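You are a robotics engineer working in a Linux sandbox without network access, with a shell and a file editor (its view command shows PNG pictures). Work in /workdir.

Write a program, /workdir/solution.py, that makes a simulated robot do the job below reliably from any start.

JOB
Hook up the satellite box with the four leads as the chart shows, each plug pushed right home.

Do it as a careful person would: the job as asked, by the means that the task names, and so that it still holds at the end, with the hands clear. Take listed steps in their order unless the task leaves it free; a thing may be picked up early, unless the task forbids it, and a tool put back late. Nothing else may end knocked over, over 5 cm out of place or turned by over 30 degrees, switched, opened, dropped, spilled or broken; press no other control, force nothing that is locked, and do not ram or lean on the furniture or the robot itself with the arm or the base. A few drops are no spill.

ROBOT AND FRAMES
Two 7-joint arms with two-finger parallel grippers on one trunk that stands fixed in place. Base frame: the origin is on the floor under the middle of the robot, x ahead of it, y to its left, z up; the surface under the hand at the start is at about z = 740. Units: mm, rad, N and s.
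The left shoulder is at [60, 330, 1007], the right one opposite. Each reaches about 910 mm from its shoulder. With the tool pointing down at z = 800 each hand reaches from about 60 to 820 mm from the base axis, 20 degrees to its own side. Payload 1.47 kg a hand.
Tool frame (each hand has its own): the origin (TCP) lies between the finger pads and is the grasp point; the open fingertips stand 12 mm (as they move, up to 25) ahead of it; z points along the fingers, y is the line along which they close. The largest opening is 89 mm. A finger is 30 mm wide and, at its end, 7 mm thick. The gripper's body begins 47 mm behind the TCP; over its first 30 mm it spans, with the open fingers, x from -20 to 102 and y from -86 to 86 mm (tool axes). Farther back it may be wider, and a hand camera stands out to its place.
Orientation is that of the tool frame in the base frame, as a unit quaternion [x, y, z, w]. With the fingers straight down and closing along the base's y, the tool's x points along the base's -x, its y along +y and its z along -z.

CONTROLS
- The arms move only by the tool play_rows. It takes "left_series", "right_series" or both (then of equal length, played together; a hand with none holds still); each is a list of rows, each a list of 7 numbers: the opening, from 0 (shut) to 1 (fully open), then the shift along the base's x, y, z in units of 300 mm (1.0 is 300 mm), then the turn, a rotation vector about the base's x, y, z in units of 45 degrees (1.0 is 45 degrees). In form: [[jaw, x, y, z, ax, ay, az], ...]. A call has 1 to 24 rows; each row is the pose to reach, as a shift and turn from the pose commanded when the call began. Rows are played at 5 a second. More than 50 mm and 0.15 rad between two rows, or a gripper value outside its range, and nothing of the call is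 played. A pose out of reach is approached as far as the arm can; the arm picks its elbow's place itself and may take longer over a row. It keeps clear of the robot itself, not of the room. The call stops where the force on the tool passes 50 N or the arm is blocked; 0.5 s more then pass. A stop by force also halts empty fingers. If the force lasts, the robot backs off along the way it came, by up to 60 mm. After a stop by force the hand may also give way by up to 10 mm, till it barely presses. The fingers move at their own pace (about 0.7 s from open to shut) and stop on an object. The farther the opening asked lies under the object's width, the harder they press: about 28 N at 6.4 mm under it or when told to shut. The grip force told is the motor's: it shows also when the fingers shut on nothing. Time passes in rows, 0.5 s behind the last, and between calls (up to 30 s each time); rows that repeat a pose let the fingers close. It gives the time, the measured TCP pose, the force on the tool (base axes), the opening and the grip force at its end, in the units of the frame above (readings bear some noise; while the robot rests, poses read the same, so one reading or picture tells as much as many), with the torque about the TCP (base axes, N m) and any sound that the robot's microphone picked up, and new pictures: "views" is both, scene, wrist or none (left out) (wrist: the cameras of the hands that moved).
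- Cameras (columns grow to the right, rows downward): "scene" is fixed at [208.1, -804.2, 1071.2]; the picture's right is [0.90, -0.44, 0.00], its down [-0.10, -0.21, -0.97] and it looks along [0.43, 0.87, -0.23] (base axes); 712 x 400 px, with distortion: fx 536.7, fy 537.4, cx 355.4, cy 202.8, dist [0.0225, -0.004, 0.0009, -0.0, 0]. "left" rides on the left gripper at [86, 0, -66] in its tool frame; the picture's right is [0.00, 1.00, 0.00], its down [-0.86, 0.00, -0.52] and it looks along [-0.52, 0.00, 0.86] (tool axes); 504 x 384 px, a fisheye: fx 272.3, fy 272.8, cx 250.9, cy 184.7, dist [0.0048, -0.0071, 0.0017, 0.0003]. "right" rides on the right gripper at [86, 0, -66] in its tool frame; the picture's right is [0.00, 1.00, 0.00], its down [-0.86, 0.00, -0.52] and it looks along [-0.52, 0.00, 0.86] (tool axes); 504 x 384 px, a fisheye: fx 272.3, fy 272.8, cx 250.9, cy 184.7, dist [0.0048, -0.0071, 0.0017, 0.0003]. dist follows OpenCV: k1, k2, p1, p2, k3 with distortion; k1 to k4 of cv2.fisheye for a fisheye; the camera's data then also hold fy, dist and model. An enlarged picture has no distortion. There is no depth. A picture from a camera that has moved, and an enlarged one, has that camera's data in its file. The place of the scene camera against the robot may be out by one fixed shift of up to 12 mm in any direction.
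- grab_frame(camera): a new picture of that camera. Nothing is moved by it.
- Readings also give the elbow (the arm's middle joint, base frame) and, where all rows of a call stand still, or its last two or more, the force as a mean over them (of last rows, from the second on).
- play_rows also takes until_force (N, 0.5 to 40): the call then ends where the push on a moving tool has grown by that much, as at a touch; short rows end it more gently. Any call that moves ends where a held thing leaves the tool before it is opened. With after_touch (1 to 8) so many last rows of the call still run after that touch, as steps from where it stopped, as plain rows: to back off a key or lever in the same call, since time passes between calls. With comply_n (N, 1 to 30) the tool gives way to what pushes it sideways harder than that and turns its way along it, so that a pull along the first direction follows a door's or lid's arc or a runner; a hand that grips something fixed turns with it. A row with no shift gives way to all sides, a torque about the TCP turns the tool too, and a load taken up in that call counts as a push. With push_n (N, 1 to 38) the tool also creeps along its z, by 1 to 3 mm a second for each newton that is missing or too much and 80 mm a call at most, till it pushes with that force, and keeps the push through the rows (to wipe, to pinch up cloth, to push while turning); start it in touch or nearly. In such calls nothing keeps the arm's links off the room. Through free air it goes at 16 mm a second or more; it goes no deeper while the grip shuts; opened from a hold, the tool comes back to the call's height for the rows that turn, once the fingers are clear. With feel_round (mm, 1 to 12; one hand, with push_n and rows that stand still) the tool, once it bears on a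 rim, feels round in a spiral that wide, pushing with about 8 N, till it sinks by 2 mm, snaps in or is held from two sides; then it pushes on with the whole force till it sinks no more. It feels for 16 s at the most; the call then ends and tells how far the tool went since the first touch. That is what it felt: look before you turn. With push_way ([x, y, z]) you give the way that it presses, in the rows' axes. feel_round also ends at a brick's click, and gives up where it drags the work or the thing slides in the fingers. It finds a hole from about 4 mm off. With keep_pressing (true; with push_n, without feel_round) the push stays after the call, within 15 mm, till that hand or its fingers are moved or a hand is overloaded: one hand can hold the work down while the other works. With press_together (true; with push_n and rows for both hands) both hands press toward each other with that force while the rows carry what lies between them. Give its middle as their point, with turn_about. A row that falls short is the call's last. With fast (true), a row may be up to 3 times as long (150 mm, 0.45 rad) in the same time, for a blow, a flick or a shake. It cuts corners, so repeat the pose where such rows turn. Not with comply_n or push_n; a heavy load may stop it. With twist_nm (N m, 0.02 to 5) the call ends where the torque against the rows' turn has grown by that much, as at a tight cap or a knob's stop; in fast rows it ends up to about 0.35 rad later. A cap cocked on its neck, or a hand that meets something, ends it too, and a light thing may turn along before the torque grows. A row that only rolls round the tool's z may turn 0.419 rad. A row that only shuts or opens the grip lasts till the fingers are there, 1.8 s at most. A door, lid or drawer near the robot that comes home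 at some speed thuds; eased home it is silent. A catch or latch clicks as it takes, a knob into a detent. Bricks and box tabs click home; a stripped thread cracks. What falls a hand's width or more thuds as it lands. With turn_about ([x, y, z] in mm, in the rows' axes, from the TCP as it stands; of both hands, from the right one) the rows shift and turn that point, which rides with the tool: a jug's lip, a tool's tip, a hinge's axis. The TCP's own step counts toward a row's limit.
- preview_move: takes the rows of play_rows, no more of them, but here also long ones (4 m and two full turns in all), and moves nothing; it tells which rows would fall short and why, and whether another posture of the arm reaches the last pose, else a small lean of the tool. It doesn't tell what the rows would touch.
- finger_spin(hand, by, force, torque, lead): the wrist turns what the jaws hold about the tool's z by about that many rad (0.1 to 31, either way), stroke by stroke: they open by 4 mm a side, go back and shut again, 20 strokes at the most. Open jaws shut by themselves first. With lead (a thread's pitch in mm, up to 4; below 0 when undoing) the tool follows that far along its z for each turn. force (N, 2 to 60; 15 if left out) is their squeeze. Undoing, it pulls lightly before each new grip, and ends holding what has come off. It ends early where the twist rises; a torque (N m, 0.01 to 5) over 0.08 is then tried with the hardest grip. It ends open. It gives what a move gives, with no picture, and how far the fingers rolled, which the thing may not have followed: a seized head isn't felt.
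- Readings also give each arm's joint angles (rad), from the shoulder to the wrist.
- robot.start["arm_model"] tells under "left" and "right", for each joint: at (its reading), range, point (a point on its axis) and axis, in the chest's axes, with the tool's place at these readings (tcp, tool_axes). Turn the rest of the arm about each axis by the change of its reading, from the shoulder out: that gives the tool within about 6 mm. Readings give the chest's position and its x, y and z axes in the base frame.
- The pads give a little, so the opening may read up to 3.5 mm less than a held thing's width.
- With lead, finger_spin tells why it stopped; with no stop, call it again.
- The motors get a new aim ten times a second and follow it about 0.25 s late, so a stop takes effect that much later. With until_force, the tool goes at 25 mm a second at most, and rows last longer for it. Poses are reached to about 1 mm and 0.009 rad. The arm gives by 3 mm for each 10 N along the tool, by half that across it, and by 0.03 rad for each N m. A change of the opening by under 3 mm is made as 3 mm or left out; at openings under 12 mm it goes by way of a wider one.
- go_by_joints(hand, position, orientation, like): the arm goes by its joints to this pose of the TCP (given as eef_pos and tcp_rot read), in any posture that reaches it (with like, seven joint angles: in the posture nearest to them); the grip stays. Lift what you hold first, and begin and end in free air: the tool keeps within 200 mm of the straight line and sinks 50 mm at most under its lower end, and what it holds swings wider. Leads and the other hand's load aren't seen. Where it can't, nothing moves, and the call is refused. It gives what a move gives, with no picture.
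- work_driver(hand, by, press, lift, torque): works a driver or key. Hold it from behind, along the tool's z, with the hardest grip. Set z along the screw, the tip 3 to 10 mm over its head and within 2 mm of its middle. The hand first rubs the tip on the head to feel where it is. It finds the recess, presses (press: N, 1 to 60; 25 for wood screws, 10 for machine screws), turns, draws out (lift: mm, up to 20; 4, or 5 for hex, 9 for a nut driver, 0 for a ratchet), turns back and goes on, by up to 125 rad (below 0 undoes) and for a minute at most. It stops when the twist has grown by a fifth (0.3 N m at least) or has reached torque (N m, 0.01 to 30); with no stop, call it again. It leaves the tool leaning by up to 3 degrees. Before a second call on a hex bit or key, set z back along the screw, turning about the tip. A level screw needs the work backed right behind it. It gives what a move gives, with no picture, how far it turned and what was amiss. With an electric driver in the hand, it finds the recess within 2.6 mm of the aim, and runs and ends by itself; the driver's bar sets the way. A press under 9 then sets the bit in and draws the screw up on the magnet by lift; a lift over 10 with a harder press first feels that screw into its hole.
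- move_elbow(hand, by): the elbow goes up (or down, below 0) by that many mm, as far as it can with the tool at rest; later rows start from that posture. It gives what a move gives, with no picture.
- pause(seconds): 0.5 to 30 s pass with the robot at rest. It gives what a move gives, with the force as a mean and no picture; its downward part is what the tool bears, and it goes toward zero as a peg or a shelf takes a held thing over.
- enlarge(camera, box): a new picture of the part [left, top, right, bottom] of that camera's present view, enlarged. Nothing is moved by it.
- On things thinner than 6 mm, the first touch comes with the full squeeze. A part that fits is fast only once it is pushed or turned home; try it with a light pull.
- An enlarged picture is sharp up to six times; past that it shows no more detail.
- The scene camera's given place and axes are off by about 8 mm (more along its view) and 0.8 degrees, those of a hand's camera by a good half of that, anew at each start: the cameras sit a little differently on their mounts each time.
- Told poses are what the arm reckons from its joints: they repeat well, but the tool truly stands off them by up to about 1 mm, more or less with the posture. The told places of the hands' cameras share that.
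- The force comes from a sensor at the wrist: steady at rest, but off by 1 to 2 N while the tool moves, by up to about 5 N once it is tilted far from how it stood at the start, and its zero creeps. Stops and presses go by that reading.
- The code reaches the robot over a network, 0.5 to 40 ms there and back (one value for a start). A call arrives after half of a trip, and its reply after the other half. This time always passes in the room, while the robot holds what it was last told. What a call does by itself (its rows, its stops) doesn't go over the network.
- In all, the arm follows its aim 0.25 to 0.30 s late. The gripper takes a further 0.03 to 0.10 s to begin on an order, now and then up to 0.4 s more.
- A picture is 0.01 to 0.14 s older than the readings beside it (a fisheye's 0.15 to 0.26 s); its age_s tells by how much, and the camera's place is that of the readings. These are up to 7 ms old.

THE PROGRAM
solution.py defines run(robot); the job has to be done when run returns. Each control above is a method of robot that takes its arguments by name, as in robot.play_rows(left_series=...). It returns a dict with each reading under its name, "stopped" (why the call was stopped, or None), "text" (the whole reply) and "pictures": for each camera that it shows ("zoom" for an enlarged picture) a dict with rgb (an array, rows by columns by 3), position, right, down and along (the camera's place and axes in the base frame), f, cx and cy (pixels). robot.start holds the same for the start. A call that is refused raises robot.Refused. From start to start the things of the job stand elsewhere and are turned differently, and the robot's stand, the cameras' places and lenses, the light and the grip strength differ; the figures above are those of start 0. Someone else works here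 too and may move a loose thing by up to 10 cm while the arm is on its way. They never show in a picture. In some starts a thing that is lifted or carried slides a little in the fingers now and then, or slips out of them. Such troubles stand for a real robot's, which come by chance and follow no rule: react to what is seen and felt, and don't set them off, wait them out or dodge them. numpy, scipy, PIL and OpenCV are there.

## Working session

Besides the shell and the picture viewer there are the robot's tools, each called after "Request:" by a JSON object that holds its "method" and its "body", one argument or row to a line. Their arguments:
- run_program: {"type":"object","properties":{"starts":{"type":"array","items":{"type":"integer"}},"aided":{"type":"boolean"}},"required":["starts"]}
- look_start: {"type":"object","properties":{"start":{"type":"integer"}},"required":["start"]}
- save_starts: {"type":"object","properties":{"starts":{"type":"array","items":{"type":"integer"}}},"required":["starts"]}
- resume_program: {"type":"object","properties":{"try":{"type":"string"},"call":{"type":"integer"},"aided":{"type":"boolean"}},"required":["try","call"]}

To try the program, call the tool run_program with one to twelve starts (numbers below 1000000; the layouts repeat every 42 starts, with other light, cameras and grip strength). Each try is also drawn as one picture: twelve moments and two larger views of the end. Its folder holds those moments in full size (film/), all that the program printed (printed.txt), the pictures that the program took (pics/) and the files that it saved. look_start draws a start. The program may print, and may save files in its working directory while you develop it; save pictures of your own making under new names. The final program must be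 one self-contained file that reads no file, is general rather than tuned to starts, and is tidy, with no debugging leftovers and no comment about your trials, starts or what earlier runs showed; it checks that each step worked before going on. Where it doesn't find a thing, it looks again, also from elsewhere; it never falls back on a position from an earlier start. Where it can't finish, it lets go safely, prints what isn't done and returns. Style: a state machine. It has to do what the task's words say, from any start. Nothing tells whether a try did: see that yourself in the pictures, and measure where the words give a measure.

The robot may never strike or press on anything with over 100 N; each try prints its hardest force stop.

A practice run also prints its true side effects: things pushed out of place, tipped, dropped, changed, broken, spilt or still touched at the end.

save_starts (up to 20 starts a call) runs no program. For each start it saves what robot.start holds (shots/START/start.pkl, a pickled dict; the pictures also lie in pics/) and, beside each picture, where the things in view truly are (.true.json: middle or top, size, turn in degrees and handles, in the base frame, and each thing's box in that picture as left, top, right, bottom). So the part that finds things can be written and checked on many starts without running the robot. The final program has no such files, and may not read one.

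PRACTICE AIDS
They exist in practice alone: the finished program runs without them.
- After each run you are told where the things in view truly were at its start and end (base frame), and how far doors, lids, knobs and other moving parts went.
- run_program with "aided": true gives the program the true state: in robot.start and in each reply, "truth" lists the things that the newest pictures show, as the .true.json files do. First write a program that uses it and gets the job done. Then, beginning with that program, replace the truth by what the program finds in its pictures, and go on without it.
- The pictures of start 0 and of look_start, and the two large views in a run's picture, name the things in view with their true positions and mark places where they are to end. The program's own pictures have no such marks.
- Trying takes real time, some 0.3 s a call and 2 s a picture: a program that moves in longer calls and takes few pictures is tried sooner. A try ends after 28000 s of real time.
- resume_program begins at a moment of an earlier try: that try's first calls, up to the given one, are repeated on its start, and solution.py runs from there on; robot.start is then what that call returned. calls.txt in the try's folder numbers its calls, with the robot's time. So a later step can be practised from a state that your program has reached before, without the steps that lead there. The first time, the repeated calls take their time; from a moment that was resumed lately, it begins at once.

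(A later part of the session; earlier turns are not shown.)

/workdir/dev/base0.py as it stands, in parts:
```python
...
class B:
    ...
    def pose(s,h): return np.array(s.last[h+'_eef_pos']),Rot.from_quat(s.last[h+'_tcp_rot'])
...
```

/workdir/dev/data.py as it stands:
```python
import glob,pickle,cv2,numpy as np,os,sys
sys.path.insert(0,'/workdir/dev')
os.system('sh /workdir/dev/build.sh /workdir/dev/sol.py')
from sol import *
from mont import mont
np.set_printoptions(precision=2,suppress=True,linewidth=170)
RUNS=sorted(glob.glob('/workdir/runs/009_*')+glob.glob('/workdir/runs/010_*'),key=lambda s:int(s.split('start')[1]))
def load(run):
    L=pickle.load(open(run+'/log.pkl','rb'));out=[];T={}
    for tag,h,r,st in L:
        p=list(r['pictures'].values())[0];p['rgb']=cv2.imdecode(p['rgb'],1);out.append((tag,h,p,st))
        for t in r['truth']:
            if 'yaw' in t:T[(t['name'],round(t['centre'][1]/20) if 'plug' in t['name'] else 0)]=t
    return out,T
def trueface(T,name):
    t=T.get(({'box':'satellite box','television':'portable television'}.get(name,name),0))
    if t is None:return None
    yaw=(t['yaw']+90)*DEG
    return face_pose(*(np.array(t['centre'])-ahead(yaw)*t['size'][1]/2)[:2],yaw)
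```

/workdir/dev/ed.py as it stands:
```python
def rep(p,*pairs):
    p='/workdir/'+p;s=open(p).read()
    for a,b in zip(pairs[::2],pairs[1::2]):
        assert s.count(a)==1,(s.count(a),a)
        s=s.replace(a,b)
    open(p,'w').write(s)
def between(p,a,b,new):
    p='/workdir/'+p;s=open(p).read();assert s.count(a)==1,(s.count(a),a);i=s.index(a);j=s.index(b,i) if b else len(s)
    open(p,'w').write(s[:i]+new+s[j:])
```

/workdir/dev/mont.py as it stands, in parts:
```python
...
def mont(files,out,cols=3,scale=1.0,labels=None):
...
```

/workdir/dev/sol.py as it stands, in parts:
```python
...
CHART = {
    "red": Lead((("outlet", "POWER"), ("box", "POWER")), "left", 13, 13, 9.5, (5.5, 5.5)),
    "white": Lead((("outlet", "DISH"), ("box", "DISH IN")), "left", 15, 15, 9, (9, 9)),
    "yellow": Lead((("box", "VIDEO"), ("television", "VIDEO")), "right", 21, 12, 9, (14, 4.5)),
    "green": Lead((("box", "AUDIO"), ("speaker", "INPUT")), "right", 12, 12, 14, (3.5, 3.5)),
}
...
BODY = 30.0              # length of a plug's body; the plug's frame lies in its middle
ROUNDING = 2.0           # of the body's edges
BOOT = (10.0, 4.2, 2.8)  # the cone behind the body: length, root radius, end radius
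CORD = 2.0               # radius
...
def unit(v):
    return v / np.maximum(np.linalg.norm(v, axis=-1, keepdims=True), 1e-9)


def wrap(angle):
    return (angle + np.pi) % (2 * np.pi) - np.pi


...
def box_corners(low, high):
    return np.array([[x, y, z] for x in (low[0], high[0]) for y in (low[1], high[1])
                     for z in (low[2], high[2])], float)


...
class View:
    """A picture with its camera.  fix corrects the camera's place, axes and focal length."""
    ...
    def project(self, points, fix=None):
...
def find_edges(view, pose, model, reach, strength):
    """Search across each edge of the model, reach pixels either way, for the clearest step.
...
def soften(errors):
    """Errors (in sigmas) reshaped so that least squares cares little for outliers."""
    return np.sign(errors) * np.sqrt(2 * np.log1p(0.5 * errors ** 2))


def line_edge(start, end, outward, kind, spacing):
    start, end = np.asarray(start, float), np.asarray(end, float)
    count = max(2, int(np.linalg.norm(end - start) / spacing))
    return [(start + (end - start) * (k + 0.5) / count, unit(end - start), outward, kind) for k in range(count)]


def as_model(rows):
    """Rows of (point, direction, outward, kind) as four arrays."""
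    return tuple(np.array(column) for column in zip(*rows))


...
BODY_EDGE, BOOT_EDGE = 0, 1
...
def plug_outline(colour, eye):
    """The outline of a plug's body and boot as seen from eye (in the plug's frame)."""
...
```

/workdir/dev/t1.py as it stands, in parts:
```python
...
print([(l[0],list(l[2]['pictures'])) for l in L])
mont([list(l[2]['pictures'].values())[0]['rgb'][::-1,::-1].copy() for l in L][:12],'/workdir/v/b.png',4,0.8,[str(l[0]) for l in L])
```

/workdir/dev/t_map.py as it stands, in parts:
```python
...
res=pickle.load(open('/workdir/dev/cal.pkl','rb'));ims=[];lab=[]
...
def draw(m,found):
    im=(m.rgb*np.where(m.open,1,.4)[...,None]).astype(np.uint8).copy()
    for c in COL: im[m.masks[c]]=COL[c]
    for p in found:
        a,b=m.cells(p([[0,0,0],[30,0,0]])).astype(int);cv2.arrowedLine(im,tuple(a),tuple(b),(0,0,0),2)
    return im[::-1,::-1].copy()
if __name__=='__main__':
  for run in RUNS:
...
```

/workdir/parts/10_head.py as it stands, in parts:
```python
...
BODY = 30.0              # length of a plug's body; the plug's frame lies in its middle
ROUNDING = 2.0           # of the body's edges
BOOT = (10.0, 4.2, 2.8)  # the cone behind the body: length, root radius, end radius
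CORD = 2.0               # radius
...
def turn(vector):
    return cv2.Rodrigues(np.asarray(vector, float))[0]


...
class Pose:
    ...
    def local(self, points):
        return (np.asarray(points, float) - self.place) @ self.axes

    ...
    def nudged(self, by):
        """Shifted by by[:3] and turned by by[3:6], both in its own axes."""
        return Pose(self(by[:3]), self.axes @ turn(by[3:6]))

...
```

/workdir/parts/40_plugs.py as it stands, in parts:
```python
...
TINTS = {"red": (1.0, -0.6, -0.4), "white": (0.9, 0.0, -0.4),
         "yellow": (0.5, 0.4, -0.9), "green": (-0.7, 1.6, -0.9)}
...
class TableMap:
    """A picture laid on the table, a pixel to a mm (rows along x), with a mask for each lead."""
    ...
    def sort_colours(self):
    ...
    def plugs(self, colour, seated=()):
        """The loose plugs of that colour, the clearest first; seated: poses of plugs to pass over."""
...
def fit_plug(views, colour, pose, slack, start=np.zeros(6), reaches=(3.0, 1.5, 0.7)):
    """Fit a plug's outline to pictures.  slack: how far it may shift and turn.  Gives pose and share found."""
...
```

View /workdir/v/a.png

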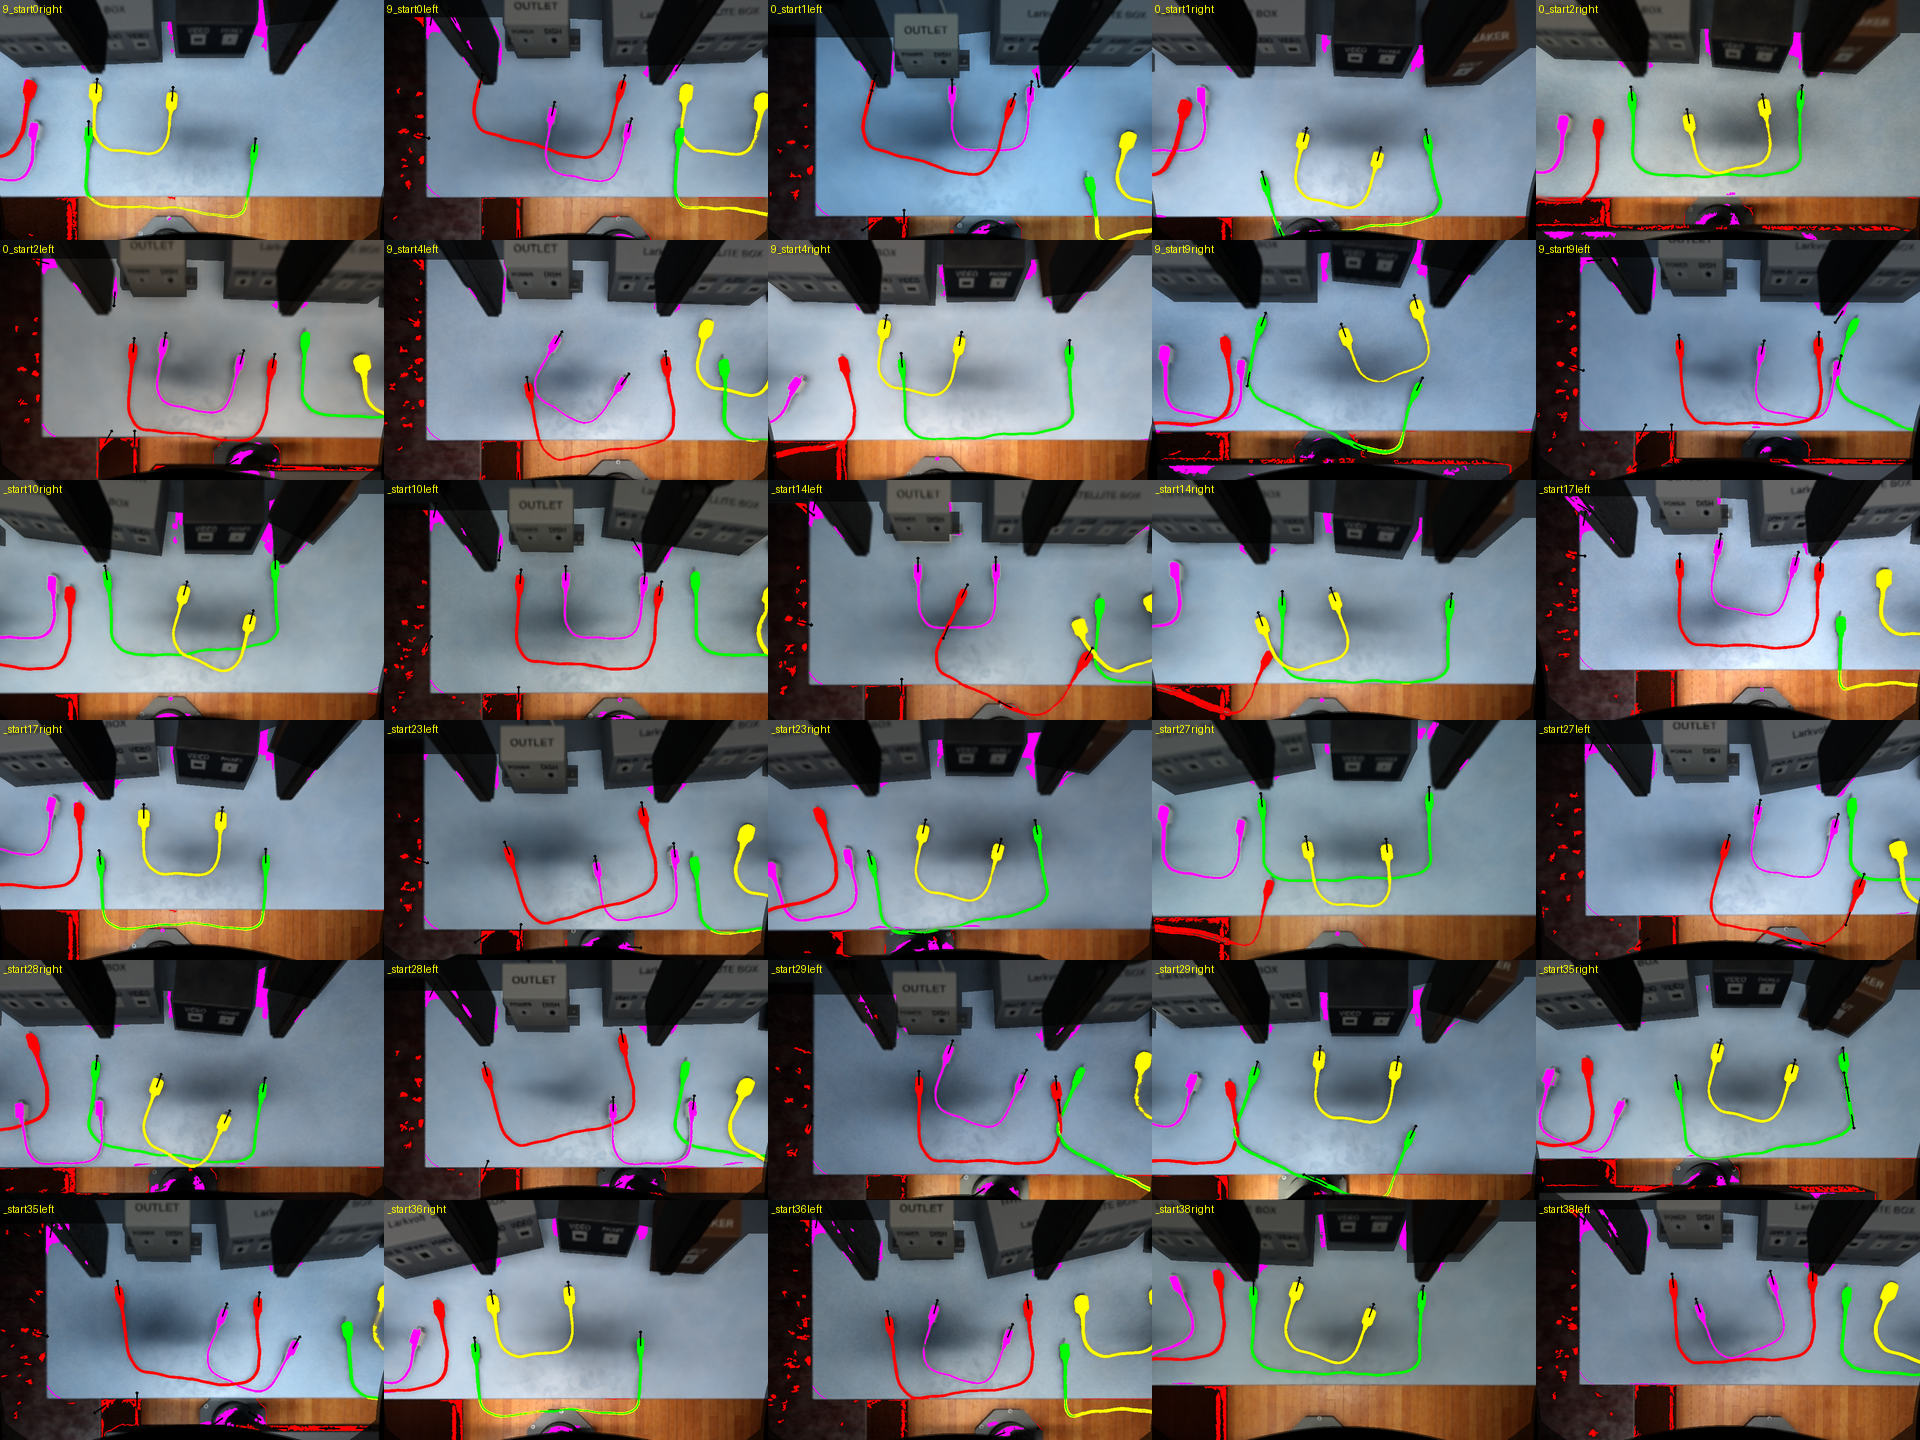

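```bash
cd /workdir/dev && python3 - <<'E'
from ed import *
between('parts/40_plugs.py','    def sort_colours','    def cells','''    def sort_colours(self):
        table = np.median(self.rgb[self.open & (self.rgb[..., 2] > 0.85 * self.rgb[..., 0])], axis=0)
        redness, yellowness = np.moveaxis(-np.diff(np.log((self.rgb + 8) / (table + 8))), -1, 0)
        dark = self.rgb.max(axis=-1) < 0.4 * table.max()
        floor = self.open & ((redness > 0.25) | dark)
        for axis in (1, 0):
            beyond = (floor & self.open).sum(axis) > 0.55 * self.open.sum(axis)
            self.open &= np.expand_dims(~ndimage.binary_opening(beyond, iterations=6, border_value=1), axis)
        plain = np.where((self.open & ~dark)[..., None], self.rgb, table)
        excess = (self.rgb + 8) / (cv2.medianBlur(plain.astype(np.uint8), 61) + 8.0) - 1
        hues = {"red": (redness > 0.3) & (yellowness < 0.15 + 0.4 * redness),
                "yellow": (yellowness > 0.33) & (redness > -0.02) & (redness < 0.5 * yellowness),
                "green": (redness < -0.04) & (yellowness - redness > 0.3),
                "white": (abs(redness - 0.1) < 0.2) & (abs(yellowness - 0.1) < 0.2)}
        masks = {}
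        for colour, hue in hues.items():
            tint = excess @ TINTS[colour] * self.open
            labels, _ = ndimage.label(hue & (tint > np.maximum(0.1, 0.45 * ndimage.maximum_filter(tint, 7))))
            masks[colour] = (labels > 0) & (np.bincount(labels.ravel(), tint.ravel())[labels] > 12)
        return masks

''')
E
python3 t_map.py
cat > t_plug.py <<'E'
from t_map import *
def overlay(v,E,pose):
    im=np.clip(v.rgb*1.5,0,255).astype(np.uint8).copy()
    for q in v.project(pose(E.points)): cv2.circle(im,(int(q[0]*8),int(q[1]*8)),8,(0,255,255),-1,cv2.LINE_AA,3)
    for q in E.seen: cv2.circle(im,(int(q[0]*8),int(q[1]*8)),6,(255,0,255),-1,cv2.LINE_AA,3)
    return im[::-1,::-1].copy()
if __name__=='__main__':
  R=[];bad=[]
  for run in RUNS:
    L,T=load(run);faces,fx=res[run]
    for k,(tag,h,p,st) in enumerate(L):
        if tag[0]!='top':continue
        c=tag[1];P=np.array(tag[2]);v=View(p,fx[h]);v2=View(L[k+1][2],fx[h]);t0=time.time()
        m=TableMap(v,P,(70,70),faces);Q=sorted(m.plugs(c),key=lambda q:np.linalg.norm(q.place-P))
        if not Q: print(run,c,'none');bad.append(draw(m,[]));continue
        q=Q[0];sl=[4,4,2,.4,.08,.2]
        a,s1=fit_plug([v],c,q,sl);b,s2=fit_plug([v,v2],c,a,sl)
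        t=min([t for t in T.values() if t['name']==c+' plug'],key=lambda t:np.linalg.norm(t['centre']-q.place))
        o=[(CHART[c].nose-10)/2,0,0]
        row=np.r_[list(CHART).index(c),q.score,s1,s2,a(o)-t['centre'],b(o)-t['centre'],wrap(b.yaw-(t['yaw']+90)*DEG)/DEG,abs(b.pitch/DEG)-(90-t['tilt']),np.arcsin(b.axes[2,1])/DEG,fit_plug.last[2][6:],time.time()-t0];R.append(row)
        if min(s1,s2)<.75 or q.score<.85 or abs(row[7:10]).max()>2.5: print(run[-8:],row);bad+=[draw(m,Q),overlay(v,fit_plug.last[0][0],b),overlay(v2,fit_plug.last[0][1],b)]
  R=np.array(R)
  for i,c in enumerate(CHART): print(c,R[R[:,0]==i].mean(0),'\n    ',R[R[:,0]==i].std(0))
  if bad:mont([cv2.resize(b,(504,504)) for b in bad[:18]],'/workdir/v/b.png',6,.6)
E
python3 t_plug.py
```

```text
9_start0r y 0.96 [ 2. -1.] 1 y 0.90 [ 1. -1.] 0 g 0.97 [ 1. -0.] 2 g 0.91 [1. 1.] 4 0.78
9_start0l r 0.97 [ 1. -1.] 0 r 0.78 [-73.  15.] 0 r 0.70 [-92.  20.] -175 w 0.98 [2. 0.] 1 w 0.97 [ 0. -3.] -4 0.66
0_start1l r 0.97 [ 1. -3.] -4 r 0.79 [-39.   6.] 1 r 0.70 [-64.  13.] 1 w 0.98 [ 2. -2.] 1 w 0.97 [ 3. -5.] -4 0.71
0_start1r y 0.99 [-1. -2.] -1 y 0.97 [-0. -1.] 4 g 0.97 [-2. -0.] 1 g 0.94 [-2. -1.] -2 0.69
0_start2r y 0.97 [ 0. -1.] -1 y 0.97 [ 0. -1.] -1 g 0.95 [-1. -1.] -5 g 0.93 [-0.  1.] 5 0.73
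0_start2l r 0.96 [-0. -0.] 1 r 0.95 [-0. -1.] -4 r 0.84 [-255.  174.] 96 r 0.82 [-255.   79.] -84 r 0.75 [-255.  151.] -84 w 0.98 [3. 0.] 2 w 0.97 [ 1. -3.] -3 1.09
9_start4l r 0.97 [-0. -1.] -1 r 0.89 [-0. -2.] -6 w 0.98 [ 2. -1.] 2 w 0.96 [ 1. -4.] -3 0.69
9_start4r y 0.96 [ 0. -1.] -2 y 0.92 [ 0. -1.] 3 g 0.98 [-0. -1.] 0 g 0.88 [ 0. -1.] -4 0.72
9_start9r y 0.97 [ 0. -0.] -1 y 0.90 [-1.  0.] -1 g 0.98 [-0. -1.] -2 g 0.93 [-0.  1.] 3 g 0.75 [-100.   26.] -167 0.9
9_start9l r 0.97 [1. 1.] 4 r 0.91 [-1. -2.] -5 r 0.77 [-252.   98.] 94 w 0.97 [ 1. -2.] -2 w 0.96 [-0. -4.] -4 w 0.71 [-126. -117.] -79 1.42
_start10r y 0.97 [ 0. -2.] -3 y 0.97 [ 0. -1.] 1 g 0.95 [ 1. -0.] 4 g 0.94 [ 0. -2.] -3 0.69
_start10l r 0.95 [ 1. -0.] 0 r 0.94 [ 1. -2.] -5 w 0.98 [4. 0.] 3 w 0.97 [ 3. -3.] -2 w 0.61 [-220. -243.] -77 0.7
_start14l r 0.97 [-0. -2.] 0 r 0.92 [-1. -3.] -3 w 0.97 [2. 0.] 0 w 0.96 [ 4. -2.] -1 w 0.75 [-228. -231.] -86 0.83
_start14r y 0.97 [2. 0.] 1 y 0.96 [ 2. -1.] 1 g 0.96 [ 1. -1.] 1 g 0.91 [-1. -0.] -4 0.7
_start17l r 0.97 [ 1. -1.] 1 r 0.89 [-0. -3.] -4 w 0.98 [ 3. -1.] 3 w 0.97 [ 3. -4.] -2 w 0.83 [-207.   69.] -72 0.71
_start17r y 0.97 [ 0. -2.] 2 y 0.96 [ 1. -3.] -3 g 0.97 [ 1. -3.] 1 g 0.96 [-0. -1.] 3 0.65
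_start23l r 0.98 [-0. -1.] 4 r 0.93 [-0. -2.] -1 w 0.97 [-0. -2.] 0 w 0.96 [ 0. -6.] -5 0.67
_start23r y 0.98 [ 0. -2.] -1 y 0.97 [ 1. -0.] 4 g 0.96 [-2.  0.] 5 g 0.94 [-0. -1.] 0 0.72
_start27r y 0.98 [-0. -0.] -2 y 0.96 [-1.  1.] 4 g 0.96 [-1.  0.] 3 g 0.92 [-1.  1.] -2 0.76
_start27l r 0.98 [-0. -0.] 1 r 0.85 [ 0. -1.] -4 w 0.97 [ 1. -1.] 0 w 0.96 [ 1. -3.] -5 w 0.75 [-177. -160.] -75 0.79
_start28r y 0.98 [-0. -0.] 1 y 0.98 [-0.  0.] -2 g 0.98 [-0.  0.] -2 g 0.92 [-1. -0.] 2 0.77
_start28l r 0.97 [-0. -1.] -4 r 0.96 [1. 1.] 1 w 0.96 [ 0. -1.] -1 w 0.95 [-1. -5.] -8 w 0.79 [-116. -136.] -88 w 0.62 [-120.  -95.] 92 0.87
_start29l r 0.97 [1. 0.] 1 r 0.90 [-1. -0.] 1 w 0.98 [ 3. -1.] 2 w 0.97 [ 1. -2.] -3 w 0.68 [-187. -167.] -63 w 0.67 [-183. -261.] 167 0.77
_start29r y 0.97 [ 0. -0.] -2 y 0.96 [1. 1.] 3 g 0.98 [-0.  0.] -3 g 0.92 [-1.  0.] 1 0.71
_start35r y 0.97 [ 0. -1.] 1 y 0.96 [ 1. -1.] 1 g 0.98 [-0. -1.] 0 g 0.85 [-1. -2.] -5 g 0.70 [-44.  -7.] -5 0.78
_start35l r 0.97 [-0.  1.] 2 r 0.95 [ 1. -1.] -5 r 0.86 [-291.  138.] 77 w 0.97 [ 0. -3.] -5 w 0.96 [ 2. -2.] 2 w 0.65 [ -90. -177.] 165 0.91
_start36r y 0.96 [-0. -1.] -1 y 0.95 [0. 0.] 4 g 0.99 [-1. -1.] 0 g 0.96 [-1.  0.] 1 0.74
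_start36l r 0.98 [-0. -0.] 3 r 0.95 [-1. -1.] -2 w 0.97 [ 0. -0.] 3 w 0.97 [ 1. -3.] -2 w 0.66 [-122. -284.] -62 0.78
_start38r y 0.97 [ 0. -2.] 0 y 0.95 [ 1. -0.] 0 g 0.96 [ 0. -1.] -4 g 0.93 [0. 0.] 1 0.77
_start38l r 0.98 [ 2. -1.] 2 r 0.90 [-3. -2.] -3 w 0.98 [ 2. -1.] -1 w 0.97 [ 3. -3.] -6 w 0.73 [-145. -105.] 74 0.77
9_start0 [ 0.    0.98  1.    0.62  1.11 -0.99 -3.21  1.94 -0.46 -3.62  0.71 13.69  3.12 -0.05  0.39  0.28]
9_start0 [ 0.    0.98  1.    0.45  2.    1.31 -3.3   1.78  0.74 -2.25 -0.7   7.77 16.05 -0.   -0.03  0.35]
9_start0 [ 2.    0.98  1.    0.64  0.88  0.19 -5.22  0.94  0.62 -2.42  0.73 10.24 -3.27  0.01  0.33  0.29]
0_start1 [ 0.    0.98  1.    0.39  1.06 -3.3  -4.35  1.3  -2.71 -3.17  1.79 14.13  7.94 -0.06  0.48  0.3 ]
0_start1 [ 1.    0.97  0.98  0.58  0.94 -2.15 -4.2   1.14 -1.5  -2.17  2.01 12.69  3.1  -0.16  0.39  0.34]
0_start2 [ 0.    0.97  1.    0.9   1.95  0.36 -4.83  2.01  0.92 -3.49 -0.13 11.21  6.78 -0.07  0.01  0.23]
0_start2 [ 1.    0.96  0.98  0.73  1.67  0.36 -3.31  1.44  0.55 -1.36 -1.1   5.77  1.29 -0.07  0.01  0.65]
9_start4 [ 0.    0.98  1.    0.53  1.3  -0.67 -4.17 -0.48 -0.59  1.73 -0.34  5.09 -2.5  -0.06  0.02  0.27]
9_start4 [ 2.    0.98  0.98  0.62  0.92  1.27 -3.82 -0.1   0.81 -0.46  0.75  2.18  2.35 -0.13  0.36  0.34]
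_start10 [ 0.    0.97  1.    0.52  1.45  0.62 -4.41  1.14 -0.16 -2.16 -0.22 10.45 -3.78 -0.15 -0.2   0.26]
_start10 [ 1.    0.96  0.99  0.53  0.73  0.66 -4.17  0.22  0.39 -0.65 -0.01  8.02 -1.22 -0.23  0.2   0.39]
_start10 [ 1.    0.96  1.    0.48  0.68  0.74 -3.62  0.29  0.62 -0.48  0.21  5.58 -2.12 -0.27  0.18  0.38]
_start10 [ 2.    0.98  1.    0.58  0.37 -0.26 -4.25 -0.76 -0.58  0.62  0.37  2.43  2.67 -0.23  0.34  0.31]
_start10 [ 2.    0.97  0.95  0.59  0.79 -0.45 -5.26  0.24 -0.61 -2.18 -0.14  2.9   0.75 -0.24  0.22  0.33]
_start10 [ 3.    0.96  1.    0.54  0.66  0.53 -4.68 -0.01 -0.19 -0.99  0.59  6.16  9.21 -0.04 -0.48  0.26]
_start14 [ 0.    0.98  1.    0.73  0.97 -0.62 -4.39  0.11 -0.84 -0.95 -0.05 -1.8  -0.86 -0.28  0.12  0.32]
_start14 [ 0.    0.97  0.99  0.79  0.96  0.63 -4.03  5.72 -1.7  -6.14 -0.15  0.05  4.03 -0.14  0.97  0.29]
_start14 [ 2.    0.97  1.    0.75  2.    0.48 -4.58  2.08  0.23 -2.78 -0.43 10.42  3.69 -0.12  0.3   0.31]
_start14 [ 3.    0.97  1.    0.43  1.25  0.48 -4.49  0.96  0.05 -1.9  -0.81 12.12  4.91 -0.06  0.27  0.29]
_start17 [  0.     0.98   1.     0.55   1.27  -0.94  -4.24   1.04  -0.26  -2.45  -0.99   7.05 -11.03   0.01  -0.46   0.33]
_start17 [ 1.    0.97  0.99  0.61  0.91 -0.75 -3.    0.66 -0.39 -0.72 -0.2   4.02 -2.08 -0.01 -0.13  0.32]
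_start17 [ 1.    0.97  0.99  0.24  0.65  0.66 -2.6   0.71  0.08 -1.45  0.27  7.54  6.64 -0.   -0.3   0.3 ]
_start17 [ 3.    0.98  1.    0.68  1.1  -1.78 -3.3   0.43 -1.36  0.13  0.69  5.68 20.79 -0.12 -0.    0.28]
_start27 [ 0.    0.98  1.    0.9   1.17  0.55 -5.56  1.    0.53 -2.58  0.27  0.98  1.91 -0.12  0.26  0.23]
_start27 [ 1.    0.97  0.97  0.6   0.35  0.44 -4.95 -0.41  0.27 -0.96  0.11  1.78 -0.82 -0.26 -0.09  0.36]
_start27 [ 2.    0.97  1.    0.79  0.87  0.6  -6.44  0.3   0.51 -3.39  0.79  6.43  3.17 -0.2   0.23  0.29]
_start27 [ 2.    0.98  1.    0.82  1.39  0.04 -6.54  0.72  0.05 -3.37  0.24  6.05  1.55 -0.15  0.16  0.29]
_start27 [ 3.    0.97  1.    0.35  0.9   0.46 -3.92  0.92  0.08 -3.41 -0.57 13.1   4.29 -0.09  0.3   0.3 ]
_start28 [ 0.    0.97  1.    0.72 -0.04  0.97 -4.32 -0.23  0.53 -2.27 -1.3   9.12  5.3  -0.    0.35  0.24]
_start28 [ 3.    0.97  1.    0.56  1.18  0.39 -3.79  0.21  0.04 -0.67 -0.17  1.33  5.09 -0.02 -0.04  0.29]
_start28 [ 3.    0.96  1.    0.59  1.15  1.13 -4.36 -0.38  0.6   0.79 -0.4   3.39 -2.71 -0.12 -0.01  0.27]
_start29 [ 1.    0.97  0.98  0.72  1.11 -1.42 -3.19  0.85 -1.06 -1.43  0.56  7.74 -3.74  0.14  0.24  0.34]
_start29 [ 3.    0.97  1.    0.5   1.84  1.14 -3.55 -0.02  1.34  2.57  0.55  6.62  5.77  0.1  -0.08  0.28]
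_start36 [ 2.    0.97  1.    0.74  0.92  0.61 -4.83  0.47  0.42 -2.24  0.28  6.97 -0.78 -0.14  0.22  0.33]
_start36 [ 3.    0.99  0.68  0.76 -0.48 -0.17 -0.61 -0.52  0.07 -0.11  0.58  6.53 14.79 -0.03  0.09  0.25]
_start38 [ 0.    0.97  1.    0.55  1.73 -0.27 -4.19  1.4   0.11 -1.86  0.98 10.52 -7.93 -0.01  0.38  0.22]
_start38 [  0.     0.96   1.     0.49  -0.07  -1.13  -3.65  -0.47  -0.42  -0.67   0.66   9.82 -16.54  -0.08  -0.13   0.32]
_start38 [ 1.    0.98  0.99  0.54  1.74 -0.61 -3.18  0.15 -0.51  2.14 -0.62  5.69 -4.45 -0.12  0.14  0.39]
_start38 [ 1.    0.98  1.    0.65  1.43  1.49 -3.27  1.27  1.02 -1.8  -0.01  6.96  3.09  0.14 -0.12  0.34]
_start38 [ 2.    0.98  1.    0.29  0.36  0.65 -3.36 -0.1   0.58 -0.38  0.44  1.66 -0.37 -0.23  0.14  0.31]
_start38 [ 3.    0.97  1.    0.71  0.67  0.54 -5.14  0.24  0.21 -2.35 -1.    8.78  6.6  -0.08  0.24  0.25]
red [ 0.    0.98  1.    0.79  1.05 -0.37 -4.28  0.72 -0.41 -1.42 -0.06  4.76 -0.02 -0.11  0.17  0.26] 
     [0.   0.01 0.   0.18 0.55 0.86 0.47 1.16 0.73 1.47 0.59 4.33 5.58 0.06 0.23 0.04]
white [ 1.    0.97  0.98  0.8   0.94 -0.22 -3.59  0.53 -0.25 -0.91 -0.03  4.05  0.24 -0.09  0.13  0.35] 
     [0.   0.01 0.01 0.19 0.63 0.82 0.62 0.64 0.65 0.88 0.54 2.94 2.28 0.11 0.14 0.07]
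yellow [ 2.    0.98  1.    0.82  0.91  0.03 -4.35  0.28 -0.02 -0.8   0.28  3.6   0.37 -0.18  0.18  0.3 ] 
     [0.   0.01 0.01 0.15 0.51 0.75 0.78 0.61 0.69 1.11 0.37 2.63 1.4  0.06 0.08 0.02]
green [ 3.    0.98  0.98  0.8   0.88  0.21 -3.55  0.19  0.07 -0.44  0.14  3.67  2.37 -0.11  0.09  0.26] 
     [0.   0.01 0.07 0.17 0.71 0.73 1.68 0.61 0.66 1.19 0.5  3.36 7.82 0.07 0.14 0.03]
```

```bash
cd /workdir/dev && cat > t1.py <<'E'
from t_plug import *
import sol
ims=[]
run=RUNS[4];L,T=load(run);faces,fx=res[run];seen=set();top=[];ob=[]
for k,(tag,h,p,st) in enumerate(L):
    if tag[0]!='top' or tag[1] in seen:continue
    c=tag[1];seen.add(c);P=np.array(tag[2]);v=View(p,fx[h]);v2=View(L[k+1][2],fx[h])
    q=TableMap(v,P,(70,70),faces).plugs(c)[0];sl=[4,4,.01,.001,.001,.2]
    for vv,o,hw in ((v,top,125),(v2,ob,200)):
        a,s1=fit_plug([vv],c,q,sl);im=overlay(vv,fit_plug.last[0][0],a);print(c,a.place,s1,fit_plug.last[2][6:])
        o.append(cv2.resize(im[265-hw:265+hw,265-hw:265+hw],(480,480),interpolation=cv2.INTER_CUBIC))
mont(top+ob,'/workdir/v/a.png',4,1)
E
python3 t1.py
```

```text
red [407.42 424.68 746.5 ] 0.9043478260869565 [-0.21  0.13]
red [407.62 424.48 746.5 ] 0.9813084112149533 [-0.15  0.14]
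white [395.56 256.92 747.5 ] 0.9024390243902439 [-0.15  0.18]
white [394.07 256.72 747.5 ] 0.9736842105263158 [-0.07  0.14]
yellow [ 430.56 -112.32  746.  ] 0.9393939393939394 [-0.23  0.12]
yellow [ 431.04 -112.35  746.  ] 0.959349593495935 [-0.15  0.23]
green [455.19  63.17 746.  ] 1.0 [-0.29  0.11]
green [454.68  63.38 746.  ] 0.9905660377358491 [-0.08  0.19]
```

View /workdir/v/a.png

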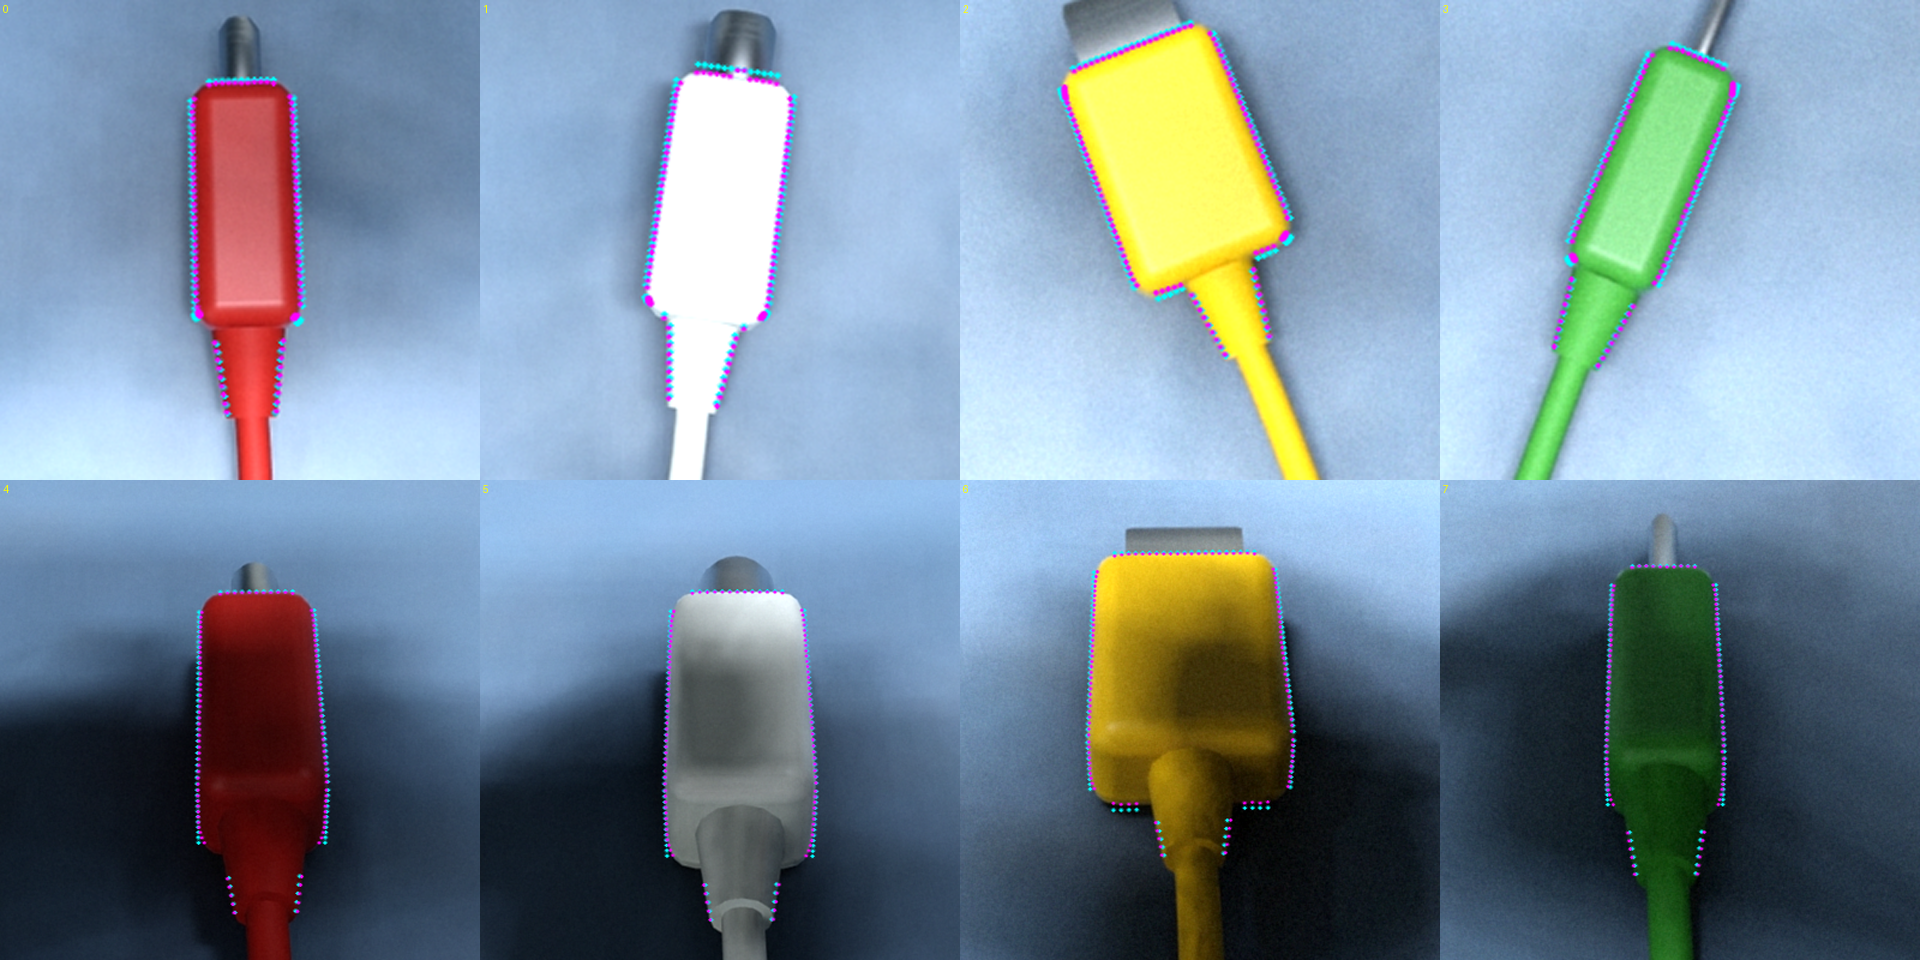

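```bash
cd /workdir/dev && python3 - <<'E'
from ed import *
between('parts/40_plugs.py','def plug_outline','def fit_plug','''def plug_outline(colour, eye):
    """The outline of a plug's body and boot as seen from eye (in the plug's frame)."""
    lead = CHART[colour]
    half = np.array([BODY, lead.width, lead.height]) / 2 - ROUNDING
    corners = box_corners(-half, half)
    sight = unit(-eye)
    plane = np.linalg.svd(sight[None])[2][1:]

    def flat(points):
        return np.float32((points - eye) @ plane.T / ((points - eye) @ sight)[..., None] * np.linalg.norm(eye))

    def beside(rows, points, margin):
        hull = cv2.convexHull(flat(np.vstack(points)))
        return [row for row in rows if cv2.pointPolygonTest(hull, flat(row[0]).tolist(), True) < -margin]

    starts = corners[cv2.convexHull(flat(corners), returnPoints=False)[:, 0]]
    stops = np.roll(starts, -1, axis=0)
    outs = unit(np.cross(stops - starts, starts - eye))
    outs *= np.sign((outs * starts).sum(axis=1, keepdims=True))
    body = []
    for start, stop, out, following in zip(starts, stops, outs, np.roll(outs, -1, axis=0)):
        body += line_edge(start + ROUNDING * out, stop + ROUNDING * out, out, BODY_EDGE, 0.8)
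        count = round(4 * np.linalg.norm(following - out))
        for between in unit(out + (following - out) * (np.arange(count)[:, None] + 0.5) / max(count, 1)):
            body.append((stop + ROUNDING * between, np.cross(sight, between), between, BODY_EDGE))
    ring = np.array([[0, np.cos(angle), np.sin(angle)] for angle in np.arange(36) * np.pi / 18])
    root, end = np.array([-BODY / 2, 0, 0]), np.array([-BODY / 2 - BOOT[0], 0, 0])
    boot = [row for out in unit(np.cross(sight, [1, 0, 0])) * [[1], [-1]]
            for row in line_edge(root + out * BOOT[1], end + out * BOOT[2], out, BOOT_EDGE, 0.8)]
    rim = [(end + BOOT[2] * out, np.cross([1, 0, 0], out), out, BOOT_EDGE) for out in ring if out @ sight > 0]
    return as_model(beside(body, [root + ring * BOOT[1], end + ring * BOOT[2], 2 * end + ring * BOOT[2]], 0.5)
                    + beside(boot + beside(rim, [end + ring * CORD, 2 * end + ring * CORD], 0.3),
                             [corners], ROUNDING + 0.5))


''')
E
cat > t1.py <<'E'
from t_plug import *
import sol
S=[]
for run in RUNS[::2]:
  L,T=load(run);faces,fx=res[run]
  for k,(tag,h,p,st) in enumerate(L):
    if tag[0]!='top':continue
    c=tag[1];P=np.array(tag[2]);v=View(p,fx[h]);v2=View(L[k+1][2],fx[h])
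    t=min([t for t in T.values() if t['name']==c+' plug'],key=lambda t:np.linalg.norm(t['centre']-P))
    if t['tilt']!=90 or t['foot_top_z'][1]-t['foot_top_z'][0]>CHART[c].height:continue
    q=TableMap(v,P,(70,70),faces).plugs(c)[0];q=fit_plug([v],c,q,[4,4,.01,.001,.001,.2])[0];S.append((c,q,v,v2))
print(len(S))
def ev(B,r,boot):
    sol.BODY=B;sol.ROUNDING=r;sol.BOOT=boot;o=[]
    for c,q,v,v2 in S:
        row=[]
        for vv in (v,v2):
            fit_plug([vv],c,q,[4,4,.01,.001,.001,.2],reaches=(2,.7));E,m,x=fit_plug.last;m=np.clip(m[0],-.5,.5)
            row+=[m[E[0].kinds==0].std(),np.sqrt((m[E[0].kinds==1]**2).mean()),x[6],x[7]]
        o.append(row)
    o=np.array(o);cs=np.array([s[0] for s in S])
    print(B,r,boot,(o.mean(0)*100).round(1),[(o[cs==c][:,[0,4]].mean(0)*100).round(1).tolist() for c in CHART])
for B in (30,29.5):
  for r in (2,2.5,3,3.5): ev(B,r,(10,4.2,2.8))
for boot in ((10,4.5,2.8),(10,4.8,2.8),(11,4.5,2.8),(12,4.5,2.8)):ev(30,3,boot)
E
python3 t1.py
```

```text
59
30 2 (10, 4.2, 2.8) [ 21.    6.4 -25.2  12.   17.5  13.2 -13.   13.1] [[21.2, 14.9], [21.3, 18.0], [20.7, 20.2], [20.8, 16.6]]
30 2.5 (10, 4.2, 2.8) [ 14.7   6.1 -22.   11.9  13.1   8.3  -9.5  18.8] [[14.8, 12.9], [14.4, 15.1], [15.0, 11.0], [14.6, 13.6]]
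30 3 (10, 4.2, 2.8) [  8.7   6.1 -16.5  11.7   5.2   6.3  -3.1  22.6] [[8.3, 4.1], [8.7, 5.6], [9.9, 4.7], [7.9, 6.7]]
30 3.5 (10, 4.2, 2.8) [  8.    6.1 -10.3  12.1   9.7   6.4   3.5  26.3] [[7.2, 9.3], [9.5, 8.3], [9.0, 12.5], [6.3, 8.5]]
29.5 2 (10, 4.2, 2.8) [ 16.7  14.9 -22.9  16.8  17.3   6.4 -12.4  22.8] [[17.1, 16.9], [16.7, 18.7], [15.9, 16.2], [17.1, 17.7]]
29.5 2.5 (10, 4.2, 2.8) [ 10.7  13.7 -17.6  16.4   9.2   6.2  -7.6  27.1] [[11.0, 8.6], [11.1, 9.7], [10.0, 8.2], [10.8, 10.6]]
29.5 3 (10, 4.2, 2.8) [  9.   13.6 -11.6  16.3   7.7   7.   -0.   29.1] [[8.9, 5.9], [11.1, 6.4], [8.0, 10.4], [8.1, 7.6]]
29.5 3.5 (10, 4.2, 2.8) [13.5 13.9 -7.8 16.7 13.4 11.1  4.  34.5] [[13.2, 11.8], [17.2, 12.4], [11.8, 18.0], [12.0, 10.7]]
30 3 (10, 4.5, 2.8) [  8.6   6.5 -16.5  -1.7   5.2   5.2  -3.1  16.7] [[8.2, 4.1], [8.8, 5.6], [9.9, 4.7], [7.4, 6.5]]
30 3 (10, 4.8, 2.8) [  8.5  13.  -16.5 -14.5   5.2  10.1  -2.9  11. ] [[8.0, 4.2], [8.8, 5.7], [9.8, 4.7], [7.2, 6.5]]
30 3 (11, 4.5, 2.8) [  8.5  24.5 -16.6  -9.9   5.2  21.9  -3.1   1.9] [[8.1, 4.2], [8.8, 5.6], [9.8, 4.7], [7.3, 6.6]]
30 3 (12, 4.5, 2.8) [  8.6  19.9 -16.5 -17.1   5.2  25.9  -3.1  -6.6] [[8.2, 4.2], [8.8, 5.6], [10.0, 4.7], [7.3, 6.6]]
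```

```bash
cd /workdir/dev && python3 - <<'E'
from ed import *
rep('parts/10_head.py','ROUNDING = 2.0 ','ROUNDING = 3.0 ','BOOT = (10.0, 4.2, 2.8)','BOOT = (10.0, 4.5, 3.0)')
between('parts/40_plugs.py','def fit_plug',None,'''def fit_plug(view, colour, pose, slack, start=np.zeros(6)):
    """Fit a plug's outline to a picture.  slack: how far it may shift and turn.  Gives pose and share found."""
    slack, scale = np.r_[slack, 0.1, 0.1], view.scale(pose.place)
    state = np.r_[start, 0, 0] / slack

    def strength(inner, outer):
        return (inner - outer) @ TINTS[colour] / 2.5

    def misses(x):
        return edges.misses(pose.nudged(x * slack), (x * slack)[6 + edges.kinds] - 0.3 / scale) / scale

    for reach in (3.0, 2.0, 1.0, 0.6):
        now = pose.nudged(state * slack)
        model = plug_outline(colour, now.local(view.eye))
        edges = find_edges(view, now, model, max(reach * scale, 2), strength)
        state = least_squares(lambda x: np.r_[0.5 * soften(misses(x) / (0.25 * reach)), x], state, method="lm").x
    fit_plug.last = (edges, misses(state), state * slack)
    return pose.nudged(state * slack), (abs(misses(state)) < 0.35).sum() / len(model[0])


''')
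rep('dev/t_plug.py',"a,s1=fit_plug([v],c,q,sl);b,s2=fit_plug([v,v2],c,a,sl)","a,s1=fit_plug(v,c,q,[4,4,1,.3,.02,.2]);E1=fit_plug.last[0];b,s2=fit_plug(v2,c,a,[.3,2,3,.3,.1,.03])","overlay(v,fit_plug.last[0][0],b),overlay(v2,fit_plug.last[0][1],b)","overlay(v,E1,a),overlay(v2,fit_plug.last[0],b)")
E
python3 t_plug.py
```

```text
_start27 [ 3.    0.98  0.68  1.    0.08  0.68 -0.69  0.11 -0.37 -1.63  0.45  0.02  1.33 -0.    0.04  0.23]
red [ 0.    0.97  0.98  1.    0.19 -0.36 -0.26  0.19 -0.27  0.21 -0.08  0.21  0.08 -0.02  0.04  0.19] 
     [0.   0.01 0.02 0.   0.54 0.84 0.41 0.51 0.62 0.67 0.32 0.33 0.78 0.02 0.01 0.02]
white [ 1.    0.97  0.97  1.    0.18 -0.19 -0.05  0.15 -0.26  0.33 -0.11  0.37 -0.13  0.04  0.05  0.27] 
     [0.   0.01 0.03 0.   0.59 0.77 0.34 0.6  0.55 0.54 0.33 0.27 0.92 0.03 0.01 0.06]
yellow [ 2.    0.98  0.98  1.    0.29  0.04 -0.79  0.27 -0.15 -0.14  0.23  0.23 -0.07 -0.02  0.04  0.22] 
     [0.   0.01 0.03 0.   0.48 0.75 0.62 0.54 0.7  0.53 0.33 0.18 0.11 0.03 0.01 0.01]
green [ 3.    0.98  0.96  0.98  0.33  0.22 -0.79  0.29 -0.06 -0.07  0.24  0.32  0.92  0.    0.03  0.19] 
     [0.   0.01 0.07 0.06 0.49 0.8  0.61 0.45 0.58 0.64 0.41 0.38 9.49 0.03 0.02 0.03]
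```

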